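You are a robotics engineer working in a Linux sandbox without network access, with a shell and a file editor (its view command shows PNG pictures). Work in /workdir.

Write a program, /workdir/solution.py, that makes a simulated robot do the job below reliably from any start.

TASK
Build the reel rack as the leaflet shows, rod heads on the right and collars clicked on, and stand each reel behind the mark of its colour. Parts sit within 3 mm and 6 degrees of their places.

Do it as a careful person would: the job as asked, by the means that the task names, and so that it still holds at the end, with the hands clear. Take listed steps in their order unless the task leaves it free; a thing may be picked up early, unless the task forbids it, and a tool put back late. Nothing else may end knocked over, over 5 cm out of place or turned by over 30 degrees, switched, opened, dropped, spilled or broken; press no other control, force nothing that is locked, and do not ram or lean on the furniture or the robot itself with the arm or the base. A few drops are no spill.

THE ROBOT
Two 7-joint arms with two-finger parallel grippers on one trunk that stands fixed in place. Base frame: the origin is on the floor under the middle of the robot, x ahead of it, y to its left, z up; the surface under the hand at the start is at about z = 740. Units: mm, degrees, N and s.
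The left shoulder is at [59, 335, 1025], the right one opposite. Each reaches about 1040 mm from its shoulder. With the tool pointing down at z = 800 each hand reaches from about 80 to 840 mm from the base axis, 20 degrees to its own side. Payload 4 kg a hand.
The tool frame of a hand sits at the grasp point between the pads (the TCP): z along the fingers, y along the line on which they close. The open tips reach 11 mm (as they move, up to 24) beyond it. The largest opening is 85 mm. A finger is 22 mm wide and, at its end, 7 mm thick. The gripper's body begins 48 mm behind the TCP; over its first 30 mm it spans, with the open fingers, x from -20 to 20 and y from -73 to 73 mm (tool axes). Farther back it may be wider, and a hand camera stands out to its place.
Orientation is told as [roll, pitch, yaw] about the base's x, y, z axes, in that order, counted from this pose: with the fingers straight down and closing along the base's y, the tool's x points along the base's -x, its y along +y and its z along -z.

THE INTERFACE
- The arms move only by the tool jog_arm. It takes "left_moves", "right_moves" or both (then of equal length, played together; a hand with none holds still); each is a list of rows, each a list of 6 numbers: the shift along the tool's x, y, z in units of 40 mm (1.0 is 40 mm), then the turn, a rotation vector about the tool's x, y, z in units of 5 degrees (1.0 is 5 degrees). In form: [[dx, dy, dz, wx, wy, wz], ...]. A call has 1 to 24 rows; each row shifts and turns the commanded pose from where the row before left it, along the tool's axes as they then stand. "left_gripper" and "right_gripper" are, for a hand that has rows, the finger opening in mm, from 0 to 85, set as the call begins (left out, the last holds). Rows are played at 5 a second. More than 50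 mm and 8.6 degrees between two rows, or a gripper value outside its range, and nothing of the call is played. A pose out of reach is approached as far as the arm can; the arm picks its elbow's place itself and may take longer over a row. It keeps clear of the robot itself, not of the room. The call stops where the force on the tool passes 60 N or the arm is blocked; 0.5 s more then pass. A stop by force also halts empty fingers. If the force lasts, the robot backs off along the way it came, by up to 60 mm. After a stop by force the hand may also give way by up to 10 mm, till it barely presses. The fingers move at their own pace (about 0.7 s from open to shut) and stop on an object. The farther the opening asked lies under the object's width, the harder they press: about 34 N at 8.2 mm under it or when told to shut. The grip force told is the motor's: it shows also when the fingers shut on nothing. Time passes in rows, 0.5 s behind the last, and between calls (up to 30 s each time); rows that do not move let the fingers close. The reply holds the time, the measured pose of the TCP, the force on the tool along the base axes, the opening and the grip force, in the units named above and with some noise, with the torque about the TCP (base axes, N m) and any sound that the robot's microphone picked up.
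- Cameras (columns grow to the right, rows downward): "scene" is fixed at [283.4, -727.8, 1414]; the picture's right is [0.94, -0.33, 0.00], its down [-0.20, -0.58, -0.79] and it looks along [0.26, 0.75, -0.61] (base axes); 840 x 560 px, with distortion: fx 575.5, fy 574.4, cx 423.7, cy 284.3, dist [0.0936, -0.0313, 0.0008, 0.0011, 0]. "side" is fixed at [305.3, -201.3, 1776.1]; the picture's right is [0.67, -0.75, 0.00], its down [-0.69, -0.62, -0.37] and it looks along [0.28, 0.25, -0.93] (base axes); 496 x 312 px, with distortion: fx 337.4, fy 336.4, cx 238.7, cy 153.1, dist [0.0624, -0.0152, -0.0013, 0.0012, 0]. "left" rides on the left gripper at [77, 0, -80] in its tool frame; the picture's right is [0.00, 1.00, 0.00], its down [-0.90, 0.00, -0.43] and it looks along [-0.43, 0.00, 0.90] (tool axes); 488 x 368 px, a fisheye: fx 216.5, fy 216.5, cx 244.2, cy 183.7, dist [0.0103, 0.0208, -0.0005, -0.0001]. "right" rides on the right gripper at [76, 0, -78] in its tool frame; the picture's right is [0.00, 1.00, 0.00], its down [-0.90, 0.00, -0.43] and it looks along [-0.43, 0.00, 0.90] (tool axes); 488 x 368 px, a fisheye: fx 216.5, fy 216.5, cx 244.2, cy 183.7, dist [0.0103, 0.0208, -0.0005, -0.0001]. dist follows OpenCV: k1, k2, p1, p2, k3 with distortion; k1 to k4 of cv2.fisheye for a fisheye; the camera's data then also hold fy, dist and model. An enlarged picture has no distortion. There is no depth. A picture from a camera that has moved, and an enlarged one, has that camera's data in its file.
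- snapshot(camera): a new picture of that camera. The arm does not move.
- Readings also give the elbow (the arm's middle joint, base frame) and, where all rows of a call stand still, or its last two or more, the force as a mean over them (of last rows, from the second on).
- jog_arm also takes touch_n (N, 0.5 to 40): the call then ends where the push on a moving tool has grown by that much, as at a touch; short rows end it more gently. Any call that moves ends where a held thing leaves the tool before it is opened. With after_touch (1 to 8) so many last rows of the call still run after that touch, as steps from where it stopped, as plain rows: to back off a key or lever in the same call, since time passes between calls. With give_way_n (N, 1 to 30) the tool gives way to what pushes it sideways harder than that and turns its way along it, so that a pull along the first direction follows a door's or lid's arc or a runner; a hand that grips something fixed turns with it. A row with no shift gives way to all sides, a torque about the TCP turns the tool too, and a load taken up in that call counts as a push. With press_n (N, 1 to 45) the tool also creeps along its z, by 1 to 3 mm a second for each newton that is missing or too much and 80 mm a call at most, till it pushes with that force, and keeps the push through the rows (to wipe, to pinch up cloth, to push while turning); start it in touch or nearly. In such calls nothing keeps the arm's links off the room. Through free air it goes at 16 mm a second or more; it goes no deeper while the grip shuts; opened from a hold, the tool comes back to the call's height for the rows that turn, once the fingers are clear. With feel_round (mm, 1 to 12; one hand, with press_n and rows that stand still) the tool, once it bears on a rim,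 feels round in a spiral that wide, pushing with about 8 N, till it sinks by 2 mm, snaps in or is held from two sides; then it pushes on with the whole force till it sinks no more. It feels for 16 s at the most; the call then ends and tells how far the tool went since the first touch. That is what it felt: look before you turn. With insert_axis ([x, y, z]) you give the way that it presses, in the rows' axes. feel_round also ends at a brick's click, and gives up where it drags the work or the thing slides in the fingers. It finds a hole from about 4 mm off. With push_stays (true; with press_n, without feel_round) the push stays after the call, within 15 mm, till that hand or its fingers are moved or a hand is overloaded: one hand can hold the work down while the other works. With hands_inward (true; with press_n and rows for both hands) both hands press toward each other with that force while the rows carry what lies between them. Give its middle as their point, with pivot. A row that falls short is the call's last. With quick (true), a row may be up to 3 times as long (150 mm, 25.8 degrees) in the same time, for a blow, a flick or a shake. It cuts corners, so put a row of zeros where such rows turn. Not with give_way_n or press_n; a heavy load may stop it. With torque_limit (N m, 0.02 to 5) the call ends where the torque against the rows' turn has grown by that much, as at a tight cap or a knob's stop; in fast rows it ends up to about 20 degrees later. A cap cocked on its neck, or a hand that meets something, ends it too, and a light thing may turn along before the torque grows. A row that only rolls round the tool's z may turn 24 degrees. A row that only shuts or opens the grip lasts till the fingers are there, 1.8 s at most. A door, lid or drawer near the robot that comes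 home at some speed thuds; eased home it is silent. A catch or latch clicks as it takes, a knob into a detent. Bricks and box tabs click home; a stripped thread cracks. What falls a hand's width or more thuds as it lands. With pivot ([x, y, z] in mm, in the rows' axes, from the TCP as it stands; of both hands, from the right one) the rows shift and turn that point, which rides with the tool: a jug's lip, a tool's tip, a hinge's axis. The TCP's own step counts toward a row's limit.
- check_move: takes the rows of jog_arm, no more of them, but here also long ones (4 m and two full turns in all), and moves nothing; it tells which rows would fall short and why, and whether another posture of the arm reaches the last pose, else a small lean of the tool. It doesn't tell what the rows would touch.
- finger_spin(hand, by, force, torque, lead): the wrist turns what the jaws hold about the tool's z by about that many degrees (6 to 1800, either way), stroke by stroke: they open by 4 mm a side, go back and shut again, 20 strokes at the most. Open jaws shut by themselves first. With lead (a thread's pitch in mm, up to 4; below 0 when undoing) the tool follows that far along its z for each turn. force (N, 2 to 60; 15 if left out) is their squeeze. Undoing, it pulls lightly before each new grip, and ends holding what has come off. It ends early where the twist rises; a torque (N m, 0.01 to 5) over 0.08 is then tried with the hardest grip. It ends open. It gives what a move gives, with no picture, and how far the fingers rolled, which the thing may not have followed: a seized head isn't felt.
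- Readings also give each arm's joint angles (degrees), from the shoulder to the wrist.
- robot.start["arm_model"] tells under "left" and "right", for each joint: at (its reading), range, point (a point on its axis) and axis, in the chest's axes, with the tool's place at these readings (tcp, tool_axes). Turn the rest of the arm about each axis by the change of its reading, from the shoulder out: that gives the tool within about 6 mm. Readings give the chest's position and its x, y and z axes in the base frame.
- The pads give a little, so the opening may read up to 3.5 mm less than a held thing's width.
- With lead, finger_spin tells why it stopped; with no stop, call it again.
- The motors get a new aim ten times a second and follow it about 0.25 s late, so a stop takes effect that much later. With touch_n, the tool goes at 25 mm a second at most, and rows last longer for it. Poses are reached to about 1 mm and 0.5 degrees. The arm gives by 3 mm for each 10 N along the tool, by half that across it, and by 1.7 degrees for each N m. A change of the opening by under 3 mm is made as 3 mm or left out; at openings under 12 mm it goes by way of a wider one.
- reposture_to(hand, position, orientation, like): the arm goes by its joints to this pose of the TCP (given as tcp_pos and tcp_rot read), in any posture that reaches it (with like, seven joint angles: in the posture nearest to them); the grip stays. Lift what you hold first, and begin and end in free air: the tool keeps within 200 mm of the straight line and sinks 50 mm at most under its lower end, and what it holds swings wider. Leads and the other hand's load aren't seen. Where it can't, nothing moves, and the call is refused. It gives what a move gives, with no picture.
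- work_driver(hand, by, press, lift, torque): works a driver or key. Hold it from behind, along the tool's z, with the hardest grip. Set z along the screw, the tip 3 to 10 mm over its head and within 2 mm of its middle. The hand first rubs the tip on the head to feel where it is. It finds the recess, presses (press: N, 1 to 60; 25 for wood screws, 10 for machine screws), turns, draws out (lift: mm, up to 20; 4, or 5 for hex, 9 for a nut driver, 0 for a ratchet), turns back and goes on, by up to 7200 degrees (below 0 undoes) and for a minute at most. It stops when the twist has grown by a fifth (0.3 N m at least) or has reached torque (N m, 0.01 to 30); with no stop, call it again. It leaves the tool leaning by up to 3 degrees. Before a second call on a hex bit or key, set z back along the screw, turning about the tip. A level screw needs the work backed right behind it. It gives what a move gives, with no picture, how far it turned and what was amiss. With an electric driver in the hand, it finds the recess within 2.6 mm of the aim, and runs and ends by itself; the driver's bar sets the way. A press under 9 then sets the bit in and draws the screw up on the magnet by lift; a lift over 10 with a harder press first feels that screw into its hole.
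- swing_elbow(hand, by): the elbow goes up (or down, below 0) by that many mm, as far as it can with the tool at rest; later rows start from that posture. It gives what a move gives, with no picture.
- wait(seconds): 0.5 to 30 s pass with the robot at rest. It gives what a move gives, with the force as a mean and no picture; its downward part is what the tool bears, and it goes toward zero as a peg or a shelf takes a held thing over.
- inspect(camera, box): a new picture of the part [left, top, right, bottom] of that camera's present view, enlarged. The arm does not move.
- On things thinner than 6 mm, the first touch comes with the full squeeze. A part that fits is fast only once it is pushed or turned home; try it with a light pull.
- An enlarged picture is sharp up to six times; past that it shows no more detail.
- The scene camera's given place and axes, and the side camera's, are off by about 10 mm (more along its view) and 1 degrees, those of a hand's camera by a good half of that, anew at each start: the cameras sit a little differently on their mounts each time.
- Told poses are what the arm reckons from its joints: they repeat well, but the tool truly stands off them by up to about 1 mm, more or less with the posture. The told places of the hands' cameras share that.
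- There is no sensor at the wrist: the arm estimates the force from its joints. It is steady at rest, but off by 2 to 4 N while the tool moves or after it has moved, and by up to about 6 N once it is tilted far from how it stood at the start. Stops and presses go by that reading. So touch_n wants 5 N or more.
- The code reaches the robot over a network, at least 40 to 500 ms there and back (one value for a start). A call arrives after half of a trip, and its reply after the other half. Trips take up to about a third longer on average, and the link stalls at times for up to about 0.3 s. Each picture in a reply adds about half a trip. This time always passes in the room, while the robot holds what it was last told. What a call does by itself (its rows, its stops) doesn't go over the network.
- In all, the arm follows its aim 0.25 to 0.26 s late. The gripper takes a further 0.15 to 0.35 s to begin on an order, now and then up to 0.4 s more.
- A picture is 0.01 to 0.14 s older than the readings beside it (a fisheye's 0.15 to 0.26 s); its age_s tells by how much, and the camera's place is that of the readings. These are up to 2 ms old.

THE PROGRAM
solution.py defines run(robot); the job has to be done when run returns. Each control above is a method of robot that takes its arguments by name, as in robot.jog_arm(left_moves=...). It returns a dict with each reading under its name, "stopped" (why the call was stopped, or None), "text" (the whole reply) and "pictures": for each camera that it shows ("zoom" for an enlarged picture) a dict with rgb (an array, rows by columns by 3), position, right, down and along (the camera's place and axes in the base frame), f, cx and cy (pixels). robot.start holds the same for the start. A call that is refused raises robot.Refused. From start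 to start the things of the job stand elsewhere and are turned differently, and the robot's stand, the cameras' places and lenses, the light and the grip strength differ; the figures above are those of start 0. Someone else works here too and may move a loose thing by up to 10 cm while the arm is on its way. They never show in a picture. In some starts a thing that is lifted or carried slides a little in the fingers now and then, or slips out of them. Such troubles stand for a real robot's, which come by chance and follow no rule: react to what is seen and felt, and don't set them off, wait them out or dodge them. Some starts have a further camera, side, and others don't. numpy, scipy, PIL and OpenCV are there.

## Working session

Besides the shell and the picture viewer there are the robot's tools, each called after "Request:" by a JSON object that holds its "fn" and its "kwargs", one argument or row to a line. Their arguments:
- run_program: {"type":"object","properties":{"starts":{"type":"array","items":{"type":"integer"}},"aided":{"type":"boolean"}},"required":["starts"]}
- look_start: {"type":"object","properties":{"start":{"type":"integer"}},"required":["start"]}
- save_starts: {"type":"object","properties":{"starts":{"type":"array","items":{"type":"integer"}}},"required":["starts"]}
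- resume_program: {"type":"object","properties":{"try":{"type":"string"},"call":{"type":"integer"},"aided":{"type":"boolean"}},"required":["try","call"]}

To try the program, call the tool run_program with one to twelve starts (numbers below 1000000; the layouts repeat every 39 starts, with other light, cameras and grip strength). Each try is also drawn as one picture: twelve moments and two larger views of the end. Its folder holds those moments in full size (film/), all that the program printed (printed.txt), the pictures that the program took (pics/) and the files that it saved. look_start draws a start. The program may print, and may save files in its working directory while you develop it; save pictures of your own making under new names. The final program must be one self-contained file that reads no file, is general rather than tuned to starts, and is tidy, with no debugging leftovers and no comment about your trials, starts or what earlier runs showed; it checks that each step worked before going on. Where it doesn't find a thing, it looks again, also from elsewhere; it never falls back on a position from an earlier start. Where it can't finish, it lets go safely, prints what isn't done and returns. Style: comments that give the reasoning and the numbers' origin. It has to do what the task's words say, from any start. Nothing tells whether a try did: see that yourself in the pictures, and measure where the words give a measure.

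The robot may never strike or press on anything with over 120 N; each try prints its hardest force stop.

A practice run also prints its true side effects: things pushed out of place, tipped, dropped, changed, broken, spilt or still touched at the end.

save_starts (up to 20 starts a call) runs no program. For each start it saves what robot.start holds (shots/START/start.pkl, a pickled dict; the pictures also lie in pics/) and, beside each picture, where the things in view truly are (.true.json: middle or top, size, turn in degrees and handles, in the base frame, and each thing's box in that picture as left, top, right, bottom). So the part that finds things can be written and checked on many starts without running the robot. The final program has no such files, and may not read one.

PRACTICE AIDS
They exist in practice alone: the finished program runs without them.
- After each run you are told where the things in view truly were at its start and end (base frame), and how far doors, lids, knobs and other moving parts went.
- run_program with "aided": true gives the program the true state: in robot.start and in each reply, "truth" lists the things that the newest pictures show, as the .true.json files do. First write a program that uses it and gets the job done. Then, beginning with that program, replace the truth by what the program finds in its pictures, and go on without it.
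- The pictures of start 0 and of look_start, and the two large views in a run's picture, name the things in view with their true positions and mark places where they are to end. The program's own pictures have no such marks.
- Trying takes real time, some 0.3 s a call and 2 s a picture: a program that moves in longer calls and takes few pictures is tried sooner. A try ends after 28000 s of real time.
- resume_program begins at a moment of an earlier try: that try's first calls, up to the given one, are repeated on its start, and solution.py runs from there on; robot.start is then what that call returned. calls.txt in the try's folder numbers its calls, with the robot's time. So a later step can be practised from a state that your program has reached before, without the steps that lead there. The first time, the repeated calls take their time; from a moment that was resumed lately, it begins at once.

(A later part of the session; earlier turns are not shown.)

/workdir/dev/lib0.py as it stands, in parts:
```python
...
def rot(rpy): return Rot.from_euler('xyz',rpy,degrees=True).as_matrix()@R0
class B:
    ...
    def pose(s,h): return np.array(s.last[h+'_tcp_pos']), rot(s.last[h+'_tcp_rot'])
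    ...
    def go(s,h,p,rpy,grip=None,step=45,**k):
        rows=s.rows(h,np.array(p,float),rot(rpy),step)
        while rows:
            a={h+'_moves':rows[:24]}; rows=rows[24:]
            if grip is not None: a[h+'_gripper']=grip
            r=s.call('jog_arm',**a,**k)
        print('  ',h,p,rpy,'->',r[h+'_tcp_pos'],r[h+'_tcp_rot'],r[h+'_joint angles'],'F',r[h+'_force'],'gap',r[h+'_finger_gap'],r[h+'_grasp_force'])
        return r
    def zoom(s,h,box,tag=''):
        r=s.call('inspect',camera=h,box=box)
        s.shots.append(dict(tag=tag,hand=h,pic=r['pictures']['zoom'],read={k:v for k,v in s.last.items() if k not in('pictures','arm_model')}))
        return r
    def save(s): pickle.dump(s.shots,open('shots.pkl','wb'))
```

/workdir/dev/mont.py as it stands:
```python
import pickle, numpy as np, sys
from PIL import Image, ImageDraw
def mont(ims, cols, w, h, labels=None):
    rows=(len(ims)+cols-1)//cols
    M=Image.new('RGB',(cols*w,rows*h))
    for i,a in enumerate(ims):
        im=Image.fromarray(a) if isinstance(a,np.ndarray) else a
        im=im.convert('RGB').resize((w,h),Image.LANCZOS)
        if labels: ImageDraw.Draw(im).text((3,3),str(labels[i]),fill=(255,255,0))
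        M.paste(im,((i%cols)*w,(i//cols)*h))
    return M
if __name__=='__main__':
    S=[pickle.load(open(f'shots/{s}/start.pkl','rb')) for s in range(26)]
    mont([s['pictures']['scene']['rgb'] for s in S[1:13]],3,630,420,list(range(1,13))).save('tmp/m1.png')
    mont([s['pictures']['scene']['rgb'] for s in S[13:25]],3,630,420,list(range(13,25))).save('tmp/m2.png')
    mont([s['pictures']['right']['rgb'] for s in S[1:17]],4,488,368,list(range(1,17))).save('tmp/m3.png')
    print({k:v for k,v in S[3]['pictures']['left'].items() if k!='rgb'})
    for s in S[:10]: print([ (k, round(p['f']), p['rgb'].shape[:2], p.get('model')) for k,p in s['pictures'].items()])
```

```bash
cd /workdir; d=$(ls -d runs/* | tail -1); echo $d; ls $d $d/pics; cat $d/printed.txt; cat $d/calls.txt
```

```text
runs/004_start0
runs/004_start0:
calls.txt
film
film.png
pics
printed.txt
shots.pkl
solution.py

runs/004_start0/pics:
000_left.json
000_left.png
000_right.json
000_right.png
000_scene.json
000_scene.png
000_side.json
000_side.png
002_zoom.json
002_zoom.png
003_zoom.json
003_zoom.png
004_zoom.json
004_zoom.png
005_right.json
005_right.png
015_zoom.json
015_zoom.png
/workdir/runs/004_start0 ['.link', 'solution.py', 'printed.txt', 'pics'] True
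jog_arm 1.9s t 1.7 [] None
   right [461, -59, 900] [0, 0, 0] -> [461.3, -58.7, 900.3] [-0.1, 0.2, 0.1] [8.6, 39.0, -42.1, 90.2, 28.4, 62.2, 122.1] F [0.1, 0.1, 0.2] gap 85.2 0.0
t: 1.7
left_tcp_pos: [480.8, 254.4, 1040.8]
left_tcp_rot: [0.0, 0.0, 0.2]
left_force: [-0.6, 0.3, -0.7]
left_moment: [-0.08, -0.21, -0.03]
left_finger_gap: 85.2
left_grasp_force: 0.0
left_joint angles: [-7.5, 18.9, -24.4, 86.5, 7.9, 76.4, 162.2]
left_elbow: [192.1, 353.0, 1424.0]
right_tcp_pos: [461.3, -58.7, 900.3]
right_tcp_rot: [-0.1, 0.2, 0.1]
right_force: [0.1, 0.1, 0.2]
right_moment: [0.05, -0.15, -0.05]
right_finger_gap: 85.2
right_grasp_force: 0.0
right_joint angles: [8.6, 39.0, -42.1, 90.2, 28.4, 62.2, 122.1]
right_elbow: [319.0, -298.1, 1355.2]
right joints allow a turn about the tool's z of: [360.0, -80.0]
chest position: [0.0, -0.2, 1024.8]
chest axes: [[1.0, 0.0, 0.0], [0.0, 1.0, 0.0], [0.0, 0.0, 1.0]]
dict_keys(['stopped', 'text', 't', 'left_tcp_pos', 'left_tcp_rot', 'left_force', 'left_moment', 'left_finger_gap', 'left_grasp_force', 'left_joint angles', 'left_elbow', 'right_tcp_pos', 'right_tcp_rot', 'right_force', 'right_moment', 'right_finger_gap', 'right_grasp_force', 'right_joint angles', 'right_elbow', "right joints allow a turn about the tool's z of", 'chest position', 'chest axes', 'truth', 'pictures'])
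inspect 1.7s t None ['zoom'] None
0.53 times; it has an f, cx and cy of its own dict_keys(['stopped', 'text', '0.53 times; it has an f, cx and cy of its own', 'truth', 'pictures']) {'position': array([385.8, -58.4, 978.9]), 'right': array([-0.0012,  1.    , -0.0017]), 'down': array([0.9033, 0.0018, 0.4289]), 'along': array([ 0.4289, -0.0011, -0.9033]), 'f': 113.8, 'cx': 243.8, 'cy': 243.8, 'age_s': 0.169, 'rgb': (488, 488, 3)}
inspect 1.4s t None ['zoom'] None
2.10 times; it has an f, cx and cy of its own {'position': array([385.5, -58.7, 978.9]), 'right': array([-0.0016,  1.    , -0.0012]), 'down': array([0.903 , 0.0019, 0.4295]), 'along': array([ 4.295e-01, -4.000e-04, -9.030e-01]), 'f': 455.6, 'cx': 244.4, 'cy': 243.0, 'age_s': 0.161, 'rgb': (488, 488, 3)}
inspect 1.2s t None ['zoom'] None
3.19 times; it has an f, cx and cy of its own {'position': array([385.6, -58.7, 979. ]), 'right': array([-1.6e-03,  1.0e+00, -9.0e-04]), 'down': array([0.9029, 0.0019, 0.4297]), 'along': array([ 4.297e-01, -2.000e-04, -9.029e-01]), 'f': 691.0, 'cx': -182.6, 'cy': -33.0, 'age_s': 0.185, 'rgb': (488, 488, 3)}
snapshot 1.4s t None ['right'] None
taken
wait 1.4s t 4.5 [] None
t: 4.5
left_tcp_pos: [480.8, 254.3, 1040.9]
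left_tcp_rot: [0.0, 0.0, 0.2]
left_force: [-0.7, 0.3, -0.6]
left_mean force: [-0.77, 0.24, -0.57]
left_moment: [-0.09, -0.22, -0.04]
left_finger_gap: 85.2
left_grasp_force: 0.0
left_joint angles: [-7.5, 18.9, -24.4, 86.5, 7.9, 76.4, 162.2]
left_elbow: [192.1, 353.0, 1424.0]
right_tcp_pos: [461.0, -58.9, 900.5]
right_tcp_rot: [0.0, 0.0, 0.1]
right_force: [-0.4, -0.2, 0.4]
right_mean force: [-0.31, -0.19, 0.36]
right_moment: [0.01, -0.18, -0.07]
right_finger_gap: 85.2
right_grasp_force: 0.1
right_joint angles: [8.5, 38.8, -42.2, 90.5, 28.5, 61.9, 122.0]
right_elbow: [319.0, -299.1, 1355.0]
chest position: [0.0, -0.2, 1024.8]
chest axes: [[1.0, 0.0, 0.0], [0.0, 1.0, 0.0], [0.0, 0.0, 1.0]]
check_move 0.5s t None [] None
every row is in reach
check_move 1.3s t None [] None
left hand would fall short: row 4, 5, 6, 7, 8, 9, 10, 11, 12, 13 (row 4: joint 6, 7 at its end (1 is at the shoulder); short by 1.0 mm and 13.0 degrees; another posture of the arm reaches the last pose)
check_move 1.8s t None [] None
right hand would fall short: row 5, 6, 7, 8, 9, 10, 11, 12, 13, 14 (row 5: joint 6, 7 at its end (1 is at the shoulder); short by 2.0 mm and 11.0 degrees; another posture of the arm reaches the last pose)
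check_move 1.3s t None [] None
every row is in reach
reposture_to 12.6s t 17.2 [] None
t: 17.2
left_tcp_pos: [480.8, 254.4, 1040.9]
left_tcp_rot: [0.0, 0.0, 0.2]
left_force: [-0.5, 0.1, 0.5]
left_moment: [-0.01, -0.05, -0.06]
left_finger_gap: 85.2
left_grasp_force: 0.0
left_joint angles: [-7.5, 18.9, -24.5, 86.5, 7.9, 76.4, 162.2]
left_elbow: [192.1, 353.0, 1424.0]
right_tcp_pos: [460.8, -200.0, 900.2]
right_tcp_rot: [-0.1, 0.0, 89.9]
right_force: [-0.3, 0.4, -0.9]
right_moment: [-0.07, -0.11, -0.15]
right_finger_gap: 85.2
right_grasp_force: 0.0
right_joint angles: [38.7, 26.2, 29.3, 104.9, -15.7, 52.8, -92.4]
right_elbow: [211.0, -217.1, 1401.0]
chest position: [0.0, -0.2, 1024.8]
chest axes: [[1.0, 0.0, 0.0], [0.0, 1.0, 0.0], [0.0, 0.0, 1.0]]
jog_arm 2.5s t 18.8 [] None
   right [461, -59, 900] [0, 0, 90] -> [461.1, -58.8, 899.5] [-0.1, 0.3, 89.9] [51.6, 33.4, 27.4, 92.3, -17.0, 58.6, -109.2] F [-0.5, -0.3, -0.8] gap 85.2 0.0
inspect 1.5s t None ['zoom'] None
1 1.7 s jog_arm
2 1.9 s inspect
3 2.3 s inspect
4 2.7 s inspect
5 3.1 s snapshot
6 4.5 s wait
7 4.7 s check_move
8 5.0 s check_move
9 5.2 s check_move
10 5.5 s check_move
11 17.2 s reposture_to
12 18.8 s jog_arm
13 19.0 s inspect
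```

```bash
cd /workdir; python3 -c "
import sys; sys.path.insert(0,'dev')
from mont import *
d='runs/004_start0/pics/'
mont([Image.open(d+f) for f in ['002_zoom.png','003_zoom.png','004_zoom.png','015_zoom.png']],2,488,488).save('tmp/a.png')"
```

```text
(no output)
```

View /workdir/tmp/a.png

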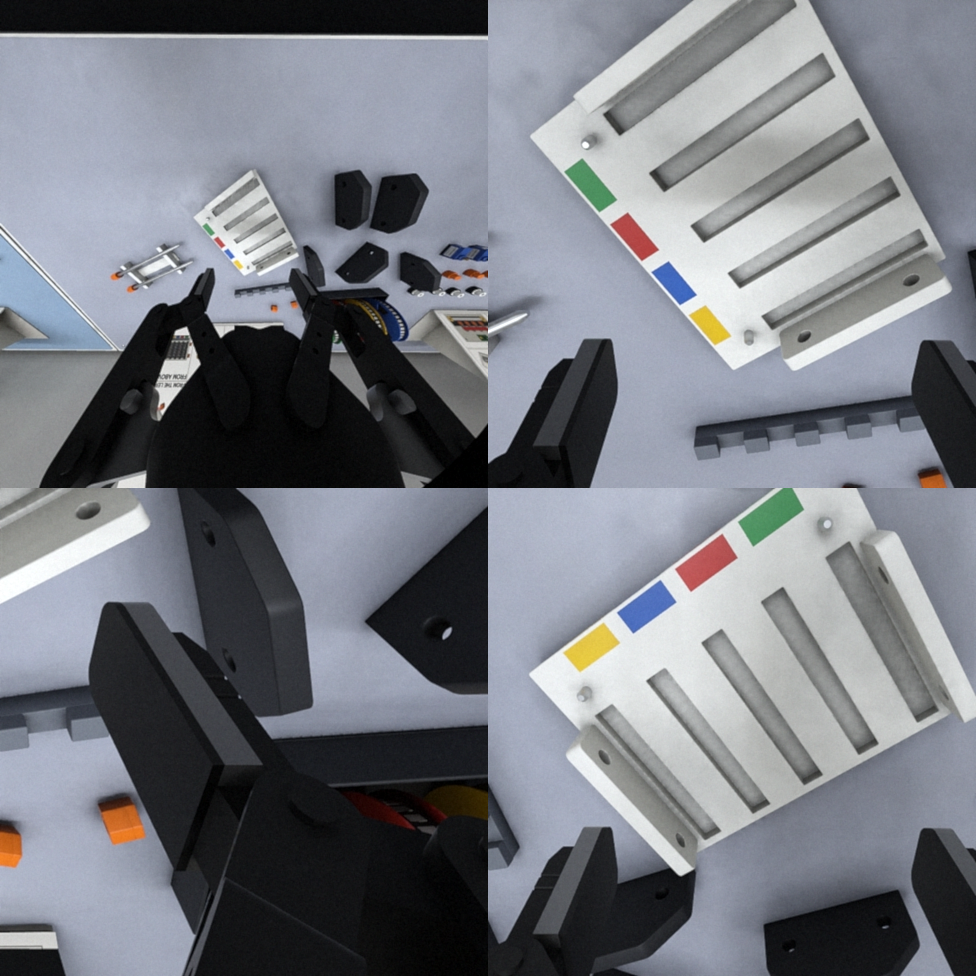

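```bash
cd /workdir; cat >> dev/lib0.py <<'EOF'
def fish(pic,P):
    d=np.atleast_2d(P)-pic['position']; x,y,z=d@pic['right'],d@pic['down'],d@pic['along']
    r=np.hypot(x,y); th=np.arctan2(r,z); k=pic['dist']; td=th*(1+k[0]*th**2+k[1]*th**4+k[2]*th**6+k[3]*th**8)
    return np.c_[pic['cx']+pic['f']*td*x/np.maximum(r,1e-9),pic['cy']+pic['f']*td*y/np.maximum(r,1e-9)]
class C(B):
    def __init__(s,robot):
        B.__init__(s,robot); s.mount={}
        for h in ('left','right'):
            pic=robot.start['pictures'][h]; p,R=s.pose(h)
            s.mount[h]=dict(pic,rgb=None,position=R.T@(pic['position']-p),**{k:R.T@pic[k] for k in('right','down','along')})
    def call(s,name,**k):
        r=getattr(s.r,name)(**k)
        if 't' in r and 'left_tcp_pos' in r: s.last=r
        if r.get('stopped'): print(name,'STOPPED',r['stopped'])
        return r
    def shot(s,h,target,size,tag):
        p,R=s.pose(h); t=R.T@(np.array(target)-p); m=s.mount[h]
        c=fish(m,t)[0]; w=216.5*size/np.linalg.norm(t-m['position'])
        box=[max(0,c[0]-w),max(0,c[1]-w),min(488,c[0]+w),min(368,c[1]+w)]
        return s.zoom(h,[int(x) for x in box],tag)
    def look(s,h,target,yaw,el,height,size,tag,roll=0,pitch=0):
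        R=rot([roll,pitch,yaw]); m=s.mount[h]
        d=np.array([-np.tan(np.radians(el)),0,1])*height
        p=np.array(target)-R@(m['position']+d)
        s.go(h,np.round(p,1),[roll,pitch,yaw]); s.call('wait',seconds=0.5)
        return s.shot(h,target,size,tag)
EOF
cat dev/lib0.py > solution.py; cat >> solution.py <<'EOF'
def run(robot):
    b=C(robot); h='right'; c=[461,-59,755]
    b.go('left',[420,450,1050],[0,0,0])
    b.look(h,c,0,10,220,110,'base')
    b.shot(h,np.array(b.last['right_tcp_pos'])-[0,0,5],55,'fing')
    b.look(h,c,-56,15,200,105,'base',roll=15)
    b.look(h,c,-56,25,200,105,'base',pitch=-15)
    b.shot(h,[461+87*.829,-59+87*.559,765],60,'base')
    b.look(h,c,-146,25,200,105,'base')
    b.shot(h,[461-87*.829,-59-87*.559,765],60,'base')
    b.look(h,c,-236,15,200,105,'base',roll=-15)
    b.look(h,c,-236,0,180,105,'base')
    b.look(h,c,-300,30,200,105,'base')
    r=[560,-302,758]
    b.look(h,r,-246,15,200,115,'rod')
    b.shot(h,[560+105*.407,-302-105*.914,758],45,'rod')
    b.shot(h,[560-105*.407,-302+105*.914,758],45,'rod')
    b.look(h,r,-156,25,170,115,'rod')
    b.shot(h,[560+105*.407,-302-105*.914,758],45,'rod')
    b.shot(h,[560-105*.407,-302+105*.914,758],45,'rod')
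    g=[640,-14,750]
    b.look(h,g,-79,20,180,85,'guide')
    b.look(h,g,0,25,160,85,'guide')
    b.look(h,[723,31,749],-20,25,140,22,'collar')
    b.look(h,[723,31,749],-110,25,140,22,'collar')
    b.go(h,[430,-300,1050],[0,0,-60])
    h='left'; d=[396,125,771]
    b.look(h,d,20,15,190,60,'div')
    b.shot(h,np.array(b.last['left_tcp_pos'])-[0,0,5],55,'fing')
    b.look(h,d,110,35,170,60,'div',pitch=-10)
    b.look(h,d,200,25,190,60,'div')
    b.look(h,[702,236,800],6,15,220,110,'reel')
    b.look(h,[710,160,800],6,20,190,60,'reel')
    b.look(h,[710,160,800],96,30,190,60,'reel')
    b.go(h,[500,200,950],[0,0,0])
    for gp in (85,50,25,0):
        b.call('jog_arm',left_moves=[[0]*6]*6,left_gripper=gp); print(b.last['left_finger_gap'],b.last['left_grasp_force'])
        b.shot(h,[500,200,950],55,'fing')
    for bx in ([330,0,480,220],[200,0,500,260]): b.zoom('scene',bx,'scene')
    b.save()
EOF
```

```text
(no output)
```

Request:
{"fn": "run_program", "kwargs": {
  "starts": [0],
  "aided": true
}}

```text
start 0: the program ran to its end; ended at 103 s after 78 calls; force stops 0; side effects: none; picture: runs/005_start0/film.png
truly, at the start (base frame, mm): reel rack base middle [461.0, -59.0, 763.0], turned 34.0 degrees; black divider middle [560.0, 359.0, 771.0], turned -59.0 degrees; black divider middle [401.0, 211.0, 771.0], turned -76.0 degrees; black divider middle [396.0, 125.0, 771.0], turned -70.0 degrees; black divider middle [535.0, 210.0, 771.0], turned -117.0 degrees; black divider middle [546.0, 101.0, 771.0], turned -68.0 degrees; steel rod middle [538.0, -313.0, 758.0], turned 24.0 degrees; steel rod middle [583.0, -291.0, 758.0], turned 24.0 degrees; grey tape guide middle [640.0, -14.0, 750.0], turned -79.0 degrees; blue reel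 middle [695.0, 312.0, 793.0], turned 42.0 degrees; yellow reel middle [700.0, 261.0, 793.0], turned 42.0 degrees; red reel middle [705.0, 211.0, 793.0], turned 42.0 degrees; green reel middle [710.0, 160.0, 793.0], turned 42.0 degrees; orange collar middle [703.0, 92.0, 749.0], turned 94.0 degrees; orange collar middle [723.0, 31.0, 749.0], turned 61.0 degrees; blue servo middle [507.0, 437.0, 757.0], turned -93.0 degrees
truly, at the end (base frame, mm): reel rack base middle [461.0, -59.0, 763.0], turned 34.0 degrees; black divider middle [560.0, 359.0, 771.0], turned -59.0 degrees; black divider middle [401.0, 211.0, 771.0], turned -76.0 degrees; black divider middle [396.0, 125.0, 771.0], turned -70.0 degrees; black divider middle [535.0, 210.0, 771.0], turned -117.0 degrees; black divider middle [546.0, 101.0, 771.0], turned -68.0 degrees; steel rod middle [538.0, -313.0, 758.0], turned 24.0 degrees; steel rod middle [583.0, -291.0, 758.0], turned 24.0 degrees; grey tape guide middle [640.0, -14.0, 750.0], turned -79.0 degrees; blue reel middle [695.0, 312.0, 793.0], turned 42.0 degrees; yellow reel middle [700.0, 261.0, 793.0], turned 42.0 degrees; red reel middle [705.0, 211.0, 793.0], turned 42.0 degrees; green reel middle [710.0, 160.0, 793.0], turned 42.0 degrees; orange collar middle [703.0, 92.0, 749.0], turned 94.0 degrees; orange collar middle [723.0, 31.0, 749.0], turned 61.0 degrees; reel tote middle [702.0, 236.0, 754.0], turned 96.0 degrees
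51.6, -87.8] F [-0.6, -0.6, 0.0] gap 85.2 0.1
   right [441.2 -93.8 876.4] [0, 0, -300] -> [441.3, -94.2, 875.3] [0.2, -0.4, 60.1] [55.2, 32.7, 35.5, 101.9, -23.7, 52.7, -129.3] F [-0.5, 1.6, -2.0] gap 85.2 0.0
   right [ 551.3 -282.   879.4] [0, 0, -246] -> [550.6, -282.4, 879.1] [0.1, 0.0, 114.1] [18.7, 35.2, 21.0, 91.8, -14.5, 55.7, -58.8] F [-0.7, 1.0, -0.5] gap 85.2 0.2
   right [ 563.4 -300.2  849.4] [0, 0, -156] -> [563.8, -300.1, 848.3] [0.1, -0.3, -156.0] [1.3, 38.5, -3.4, 90.4, 2.9, 51.5, 18.3] F [-0.4, 0.8, 0.3] gap 85.2 0.1
   right [641.7 -23.7 851.4] [0, 0, -79] -> [640.7, -23.4, 852.4] [0.1, 0.4, -78.7] [20.2, 59.1, -20.9, 48.7, 18.2, 74.5, 65.0] F [-1.6, 0.4, 0.4] gap 85.2 0.1
   right [640.8 -14.2 831.4] [0, 0, 0] -> [641.0, -14.3, 831.4] [-0.4, 0.1, 0.0] [17.4, 63.8, -34.3, 47.1, 31.6, 76.3, 137.3] F [0.1, 0.8, -1.4] gap 85.2 0.1
   right [732.4  27.3 810.4] [0, 0, -20] -> [702.7, 13.7, 817.2] [0.3, 0.0, -13.7] [27.6, 81.7, -29.9, 2.2, 29.6, 96.2, 137.6] F [-0.7, -1.0, -0.5] gap 85.2 0.1
   right [719.3  21.6 810.4] [0, 0, -110] -> [705.6, 15.0, 814.7] [0.5, -0.7, -43.2] [28.1, 81.8, -11.6, 1.4, 12.1, 96.1, 108.5] F [-0.8, 0.2, -1.4] gap 85.2 0.0
   right [430, -300, 1050] [0, 0, -60] -> [429.5, -300.6, 1049.5] [0.3, 0.0, -60.1] [-6.6, 9.5, -12.9, 95.7, 2.1, 74.8, 113.2] F [-0.2, -0.1, -1.7] gap 85.2 0.0
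   left [421.  133.9 880.5] [0, 0, 20] -> [419.9, 133.3, 880.1] [0.1, 0.1, 19.8] [-3.9, 34.5, -48.1, 106.4, 31.6, 53.6, 101.5] F [0.8, 0.1, 0.3] gap 85.2 0.0
   left [415.5  72.  851.9] [0, -10, 110] -> [415.0, 72.0, 851.2] [0.0, -10.3, 110.0] [27.6, 38.1, -18.7, 94.4, 18.6, 59.7, 15.7] F [1.3, 1.1, 1.0] gap 85.2 0.1
   left [406.4 129.  880.5] [0, 0, 200] -> [405.9, 129.5, 880.2] [0.3, 0.1, -159.5] [31.3, 24.2, 2.0, 110.0, -1.4, 45.6, -49.0] F [-0.8, -0.4, 0.3] gap 85.2 0.0
   left [720.5 237.8 939.5] [0, 0, 6] -> [720.6, 237.0, 939.4] [-0.2, 0.1, 5.6] [23.7, 64.8, 71.6, 35.7, -61.0, 100.4, -175.1] F [-0.2, 0.5, 0.3] gap 85.2 0.2
   left [718.3 160.7 909.5] [0, 0, 6] -> [719.2, 206.3, 927.5] [-0.1, -0.1, 5.6] [27.6, 74.0, 102.3, 36.2, -90.2, 110.0, -175.2] F [-0.9, 0.2, 0.9] gap 85.2 0.1
   left [713.5 128.  909.5] [0, 0, 96] -> [718.1, 206.7, 927.6] [-0.2, -0.1, 6.1] [27.8, 73.9, 102.2, 36.8, -90.0, 110.0, -175.4] F [-1.1, -0.3, 0.6] gap 85.2 0.1
   left [500, 200, 950] [0, 0, 0] -> [500.2, 199.6, 948.8] [-0.1, -0.3, 0.0] [60.8, 63.3, 103.7, 94.3, -62.1, 100.0, -140.8] F [0.3, -0.3, 1.2] gap 85.2 0.0
85.2 0.1
50.4 0.1
25.2 0.0
0.0 24.8
```

```bash
cd /workdir; d=$(ls -d runs/* | tail -1); echo $d; python3 -c "
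import sys; sys.path.insert(0,'dev')
from mont import *
S=pickle.load(open('$d/shots.pkl','rb'))
L=['%d %s'%(i,s['tag']) for i,s in enumerate(S)]
mont([s['pic']['rgb'] for s in S[:16]],4,488,488,L[:16]).save('tmp/a.png')
mont([s['pic']['rgb'] for s in S[16:32]],4,488,488,L[16:32]).save('tmp/b.png')"
```

```text
runs/005_start0
```

View /workdir/tmp/a.png

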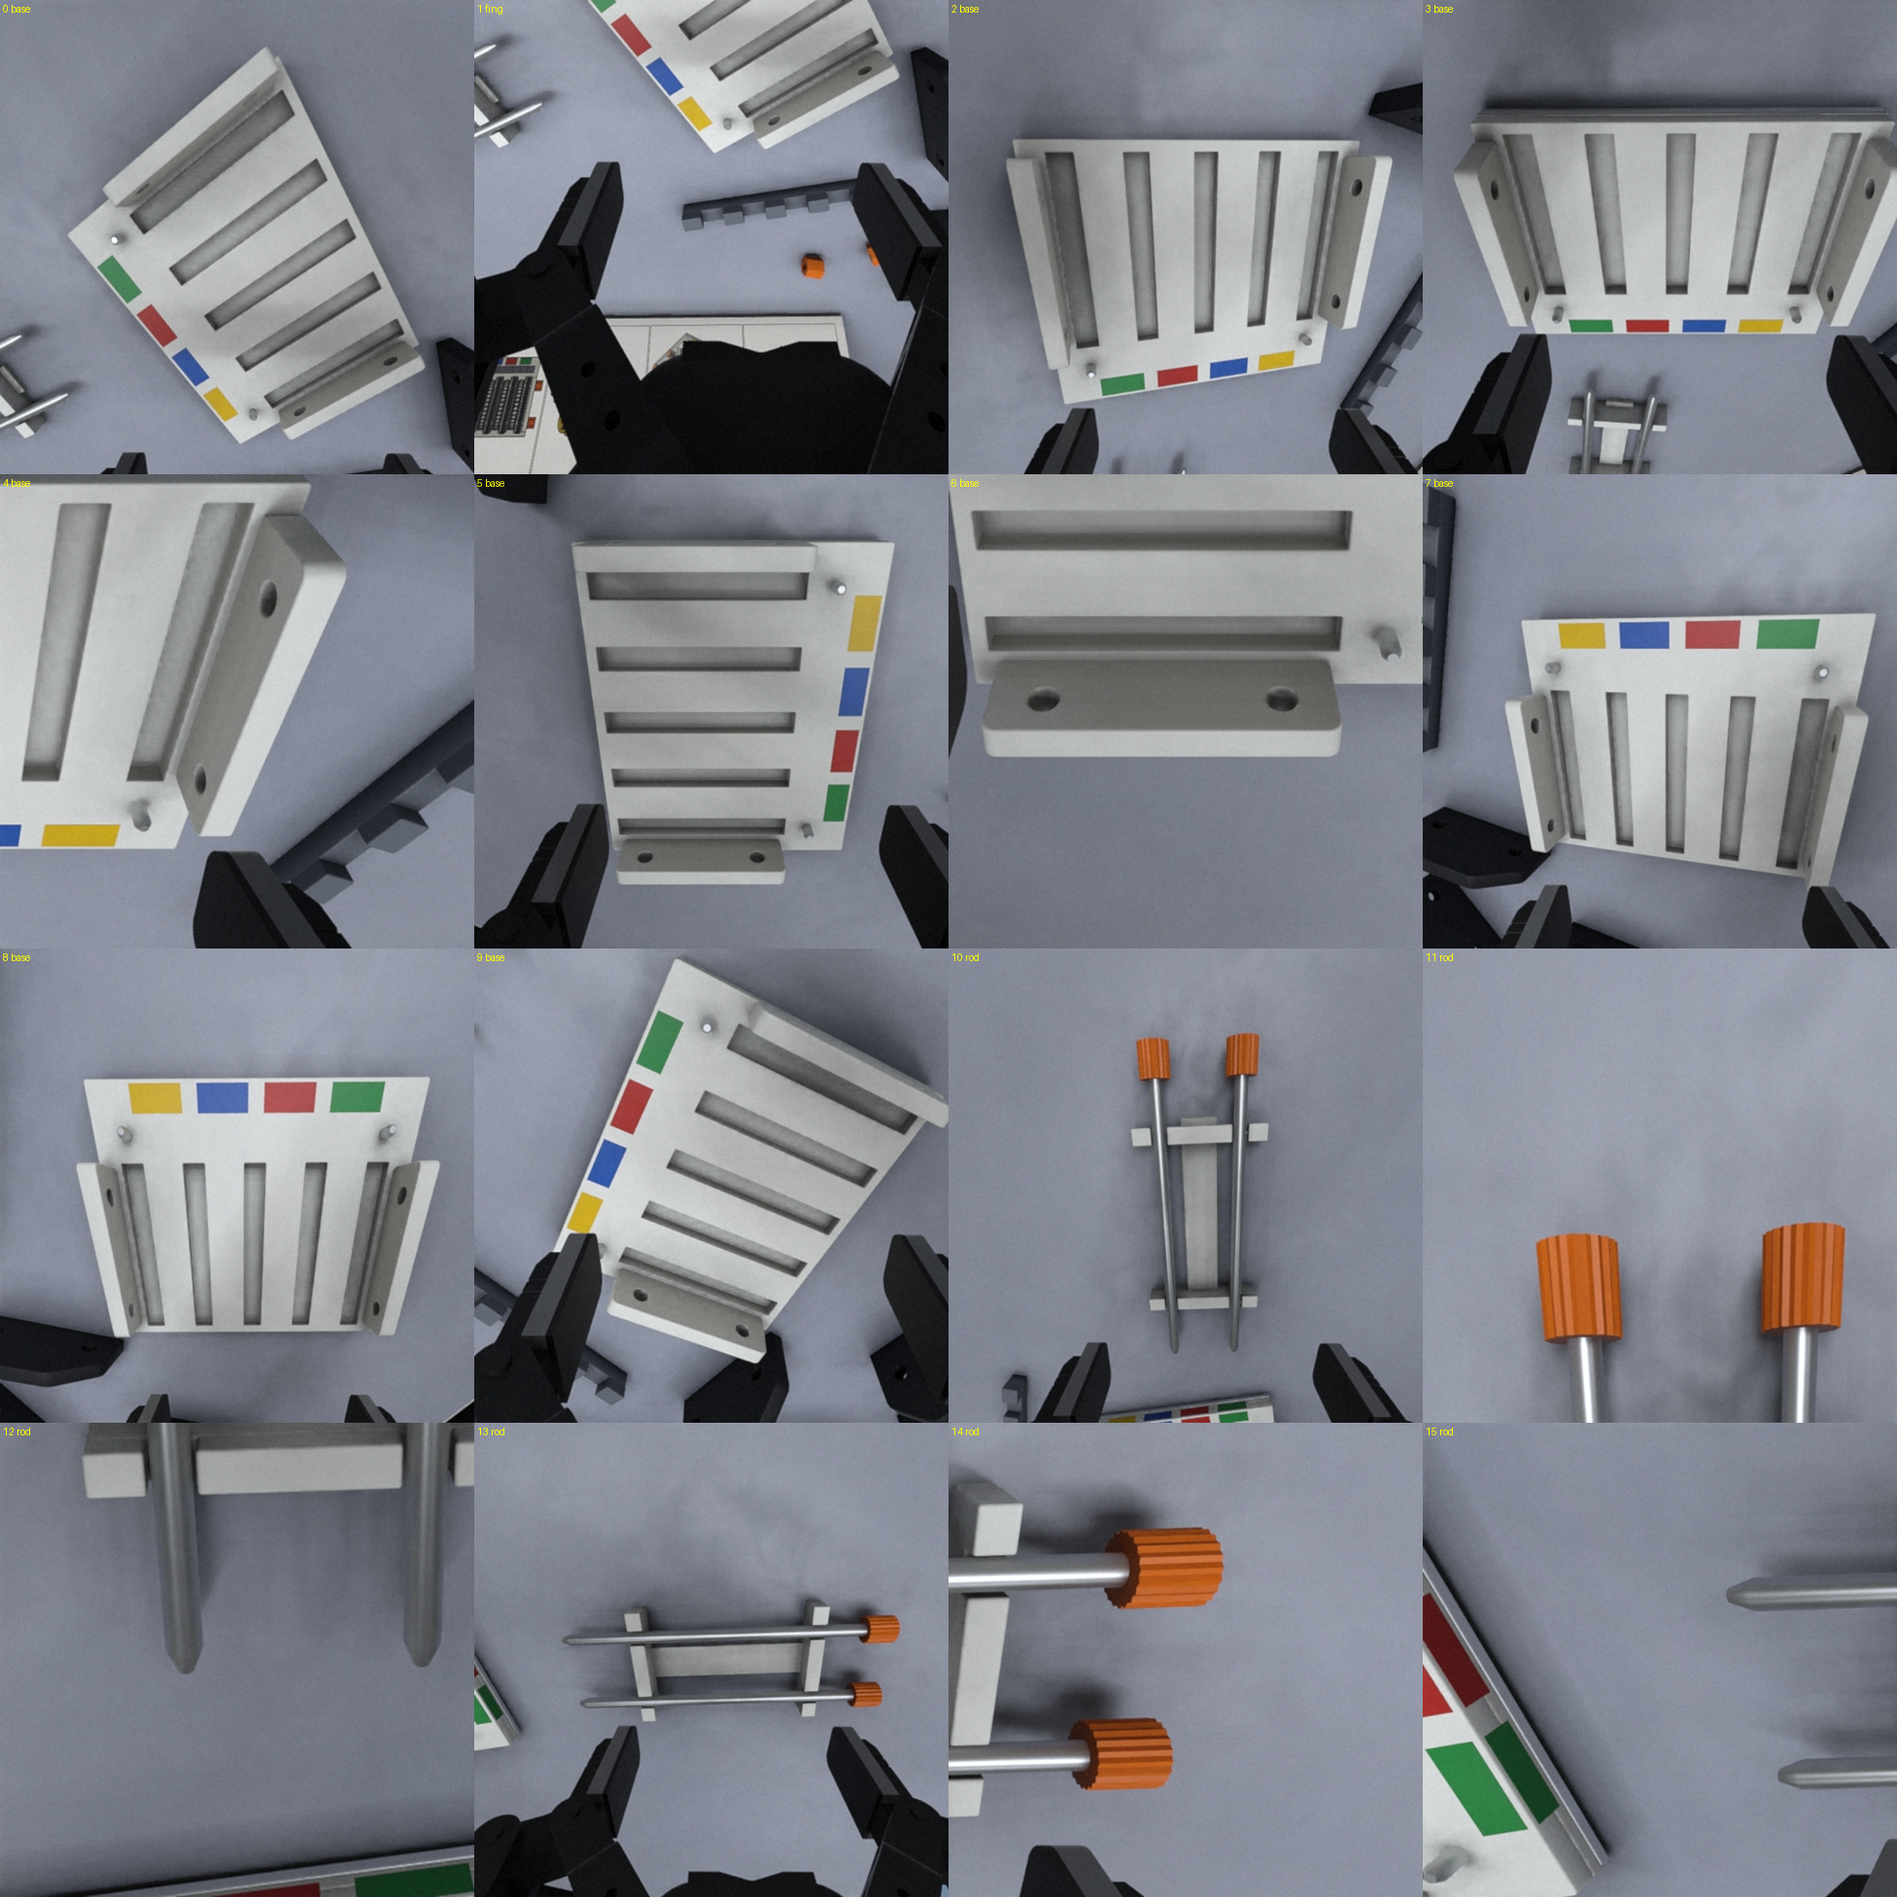

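View /workdir/tmp/b.png

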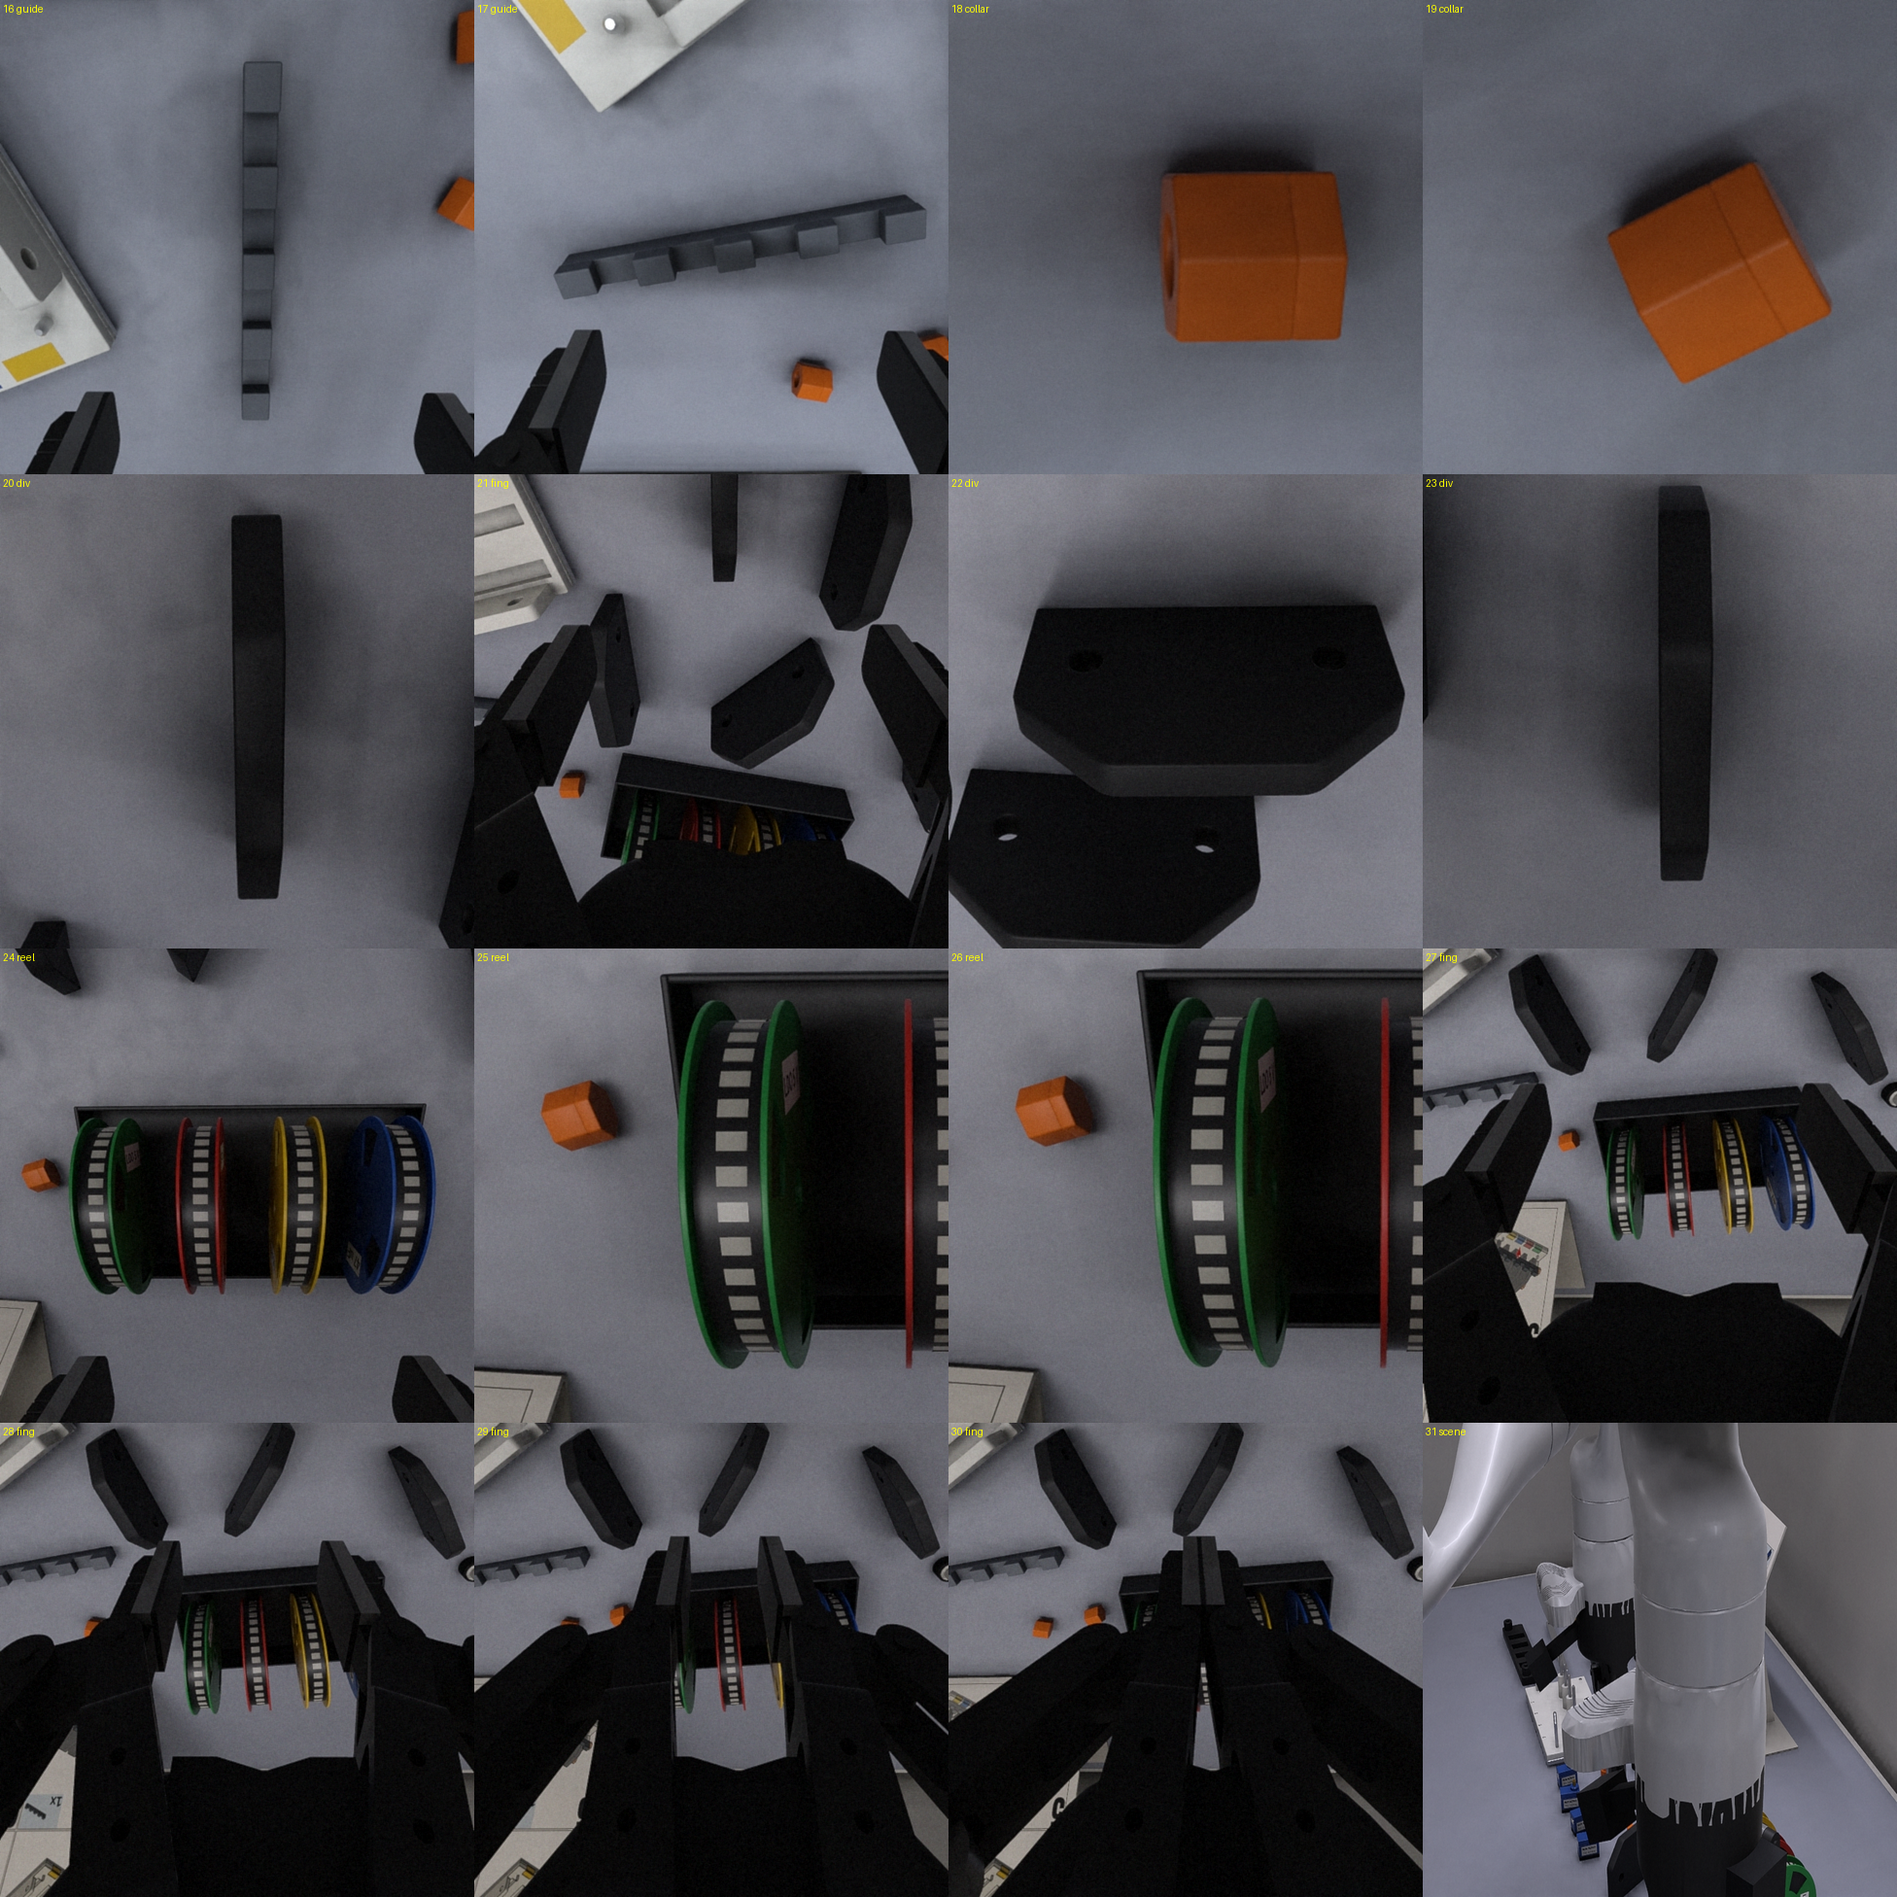

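```bash
cd /workdir
cat > dev/rect.py <<'EOF'
import pickle, numpy as np, cv2, sys
from PIL import Image, ImageDraw
S=pickle.load(open('runs/005_start0/shots.pkl','rb'))
def rect(pic,o,ax,ay,ext,k):
    xs=np.arange(ext[0],ext[1],1/k); ys=np.arange(ext[3],ext[2],-1/k)
    P=np.array(o)+xs[None,:,None]*np.array(ax)+ys[:,None,None]*np.array(ay)
    d=P-pic['position']; z=d@pic['along']
    u=pic['cx']+pic['f']*(d@pic['right'])/z; v=pic['cy']+pic['f']*(d@pic['down'])/z
    im=cv2.remap(pic['rgb'],u.astype('f4'),v.astype('f4'),cv2.INTER_CUBIC)
    return im
def grid(im,ext,k,st=10):
    im=Image.fromarray(im); D=ImageDraw.Draw(im,'RGBA')
    for x in range(int(np.ceil(ext[0]/st))*st,int(ext[1]),st):
        D.line([((x-ext[0])*k,0),((x-ext[0])*k,im.size[1])],fill=(0,255,255,70)); D.text(((x-ext[0])*k+1,0),str(x),fill=(255,255,0))
    for y in range(int(np.ceil(ext[2]/st))*st,int(ext[3]),st):
        D.line([(0,(ext[3]-y)*k),(im.size[0],(ext[3]-y)*k)],fill=(0,255,255,70)); D.text((0,(ext[3]-y)*k),str(y),fill=(255,255,0))
    return im
if __name__=='__main__':
    a=np.radians(34); ax=[np.cos(a),np.sin(a),0]; ay=[-np.sin(a),np.cos(a),0]
    ext=[-110,110,-90,90]
    grid(rect(S[8]['pic'],[461,-59,752],ax,ay,ext,5),ext,5).save('tmp/a.png')
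    a=np.radians(20); ax=[np.cos(a),np.sin(a),0]
    ext=[-60,60,-10,70]
    im=rect(S[22]['pic'],np.array([396,125,740])+6*np.array([np.sin(a),-np.cos(a),0]),ax,[0,0,1],ext,7)
    grid((255*(im/255.)**.5).astype('u1'),ext,7).save('tmp/b.png')
EOF
python3 dev/rect.py
```

```text
(no output)
```

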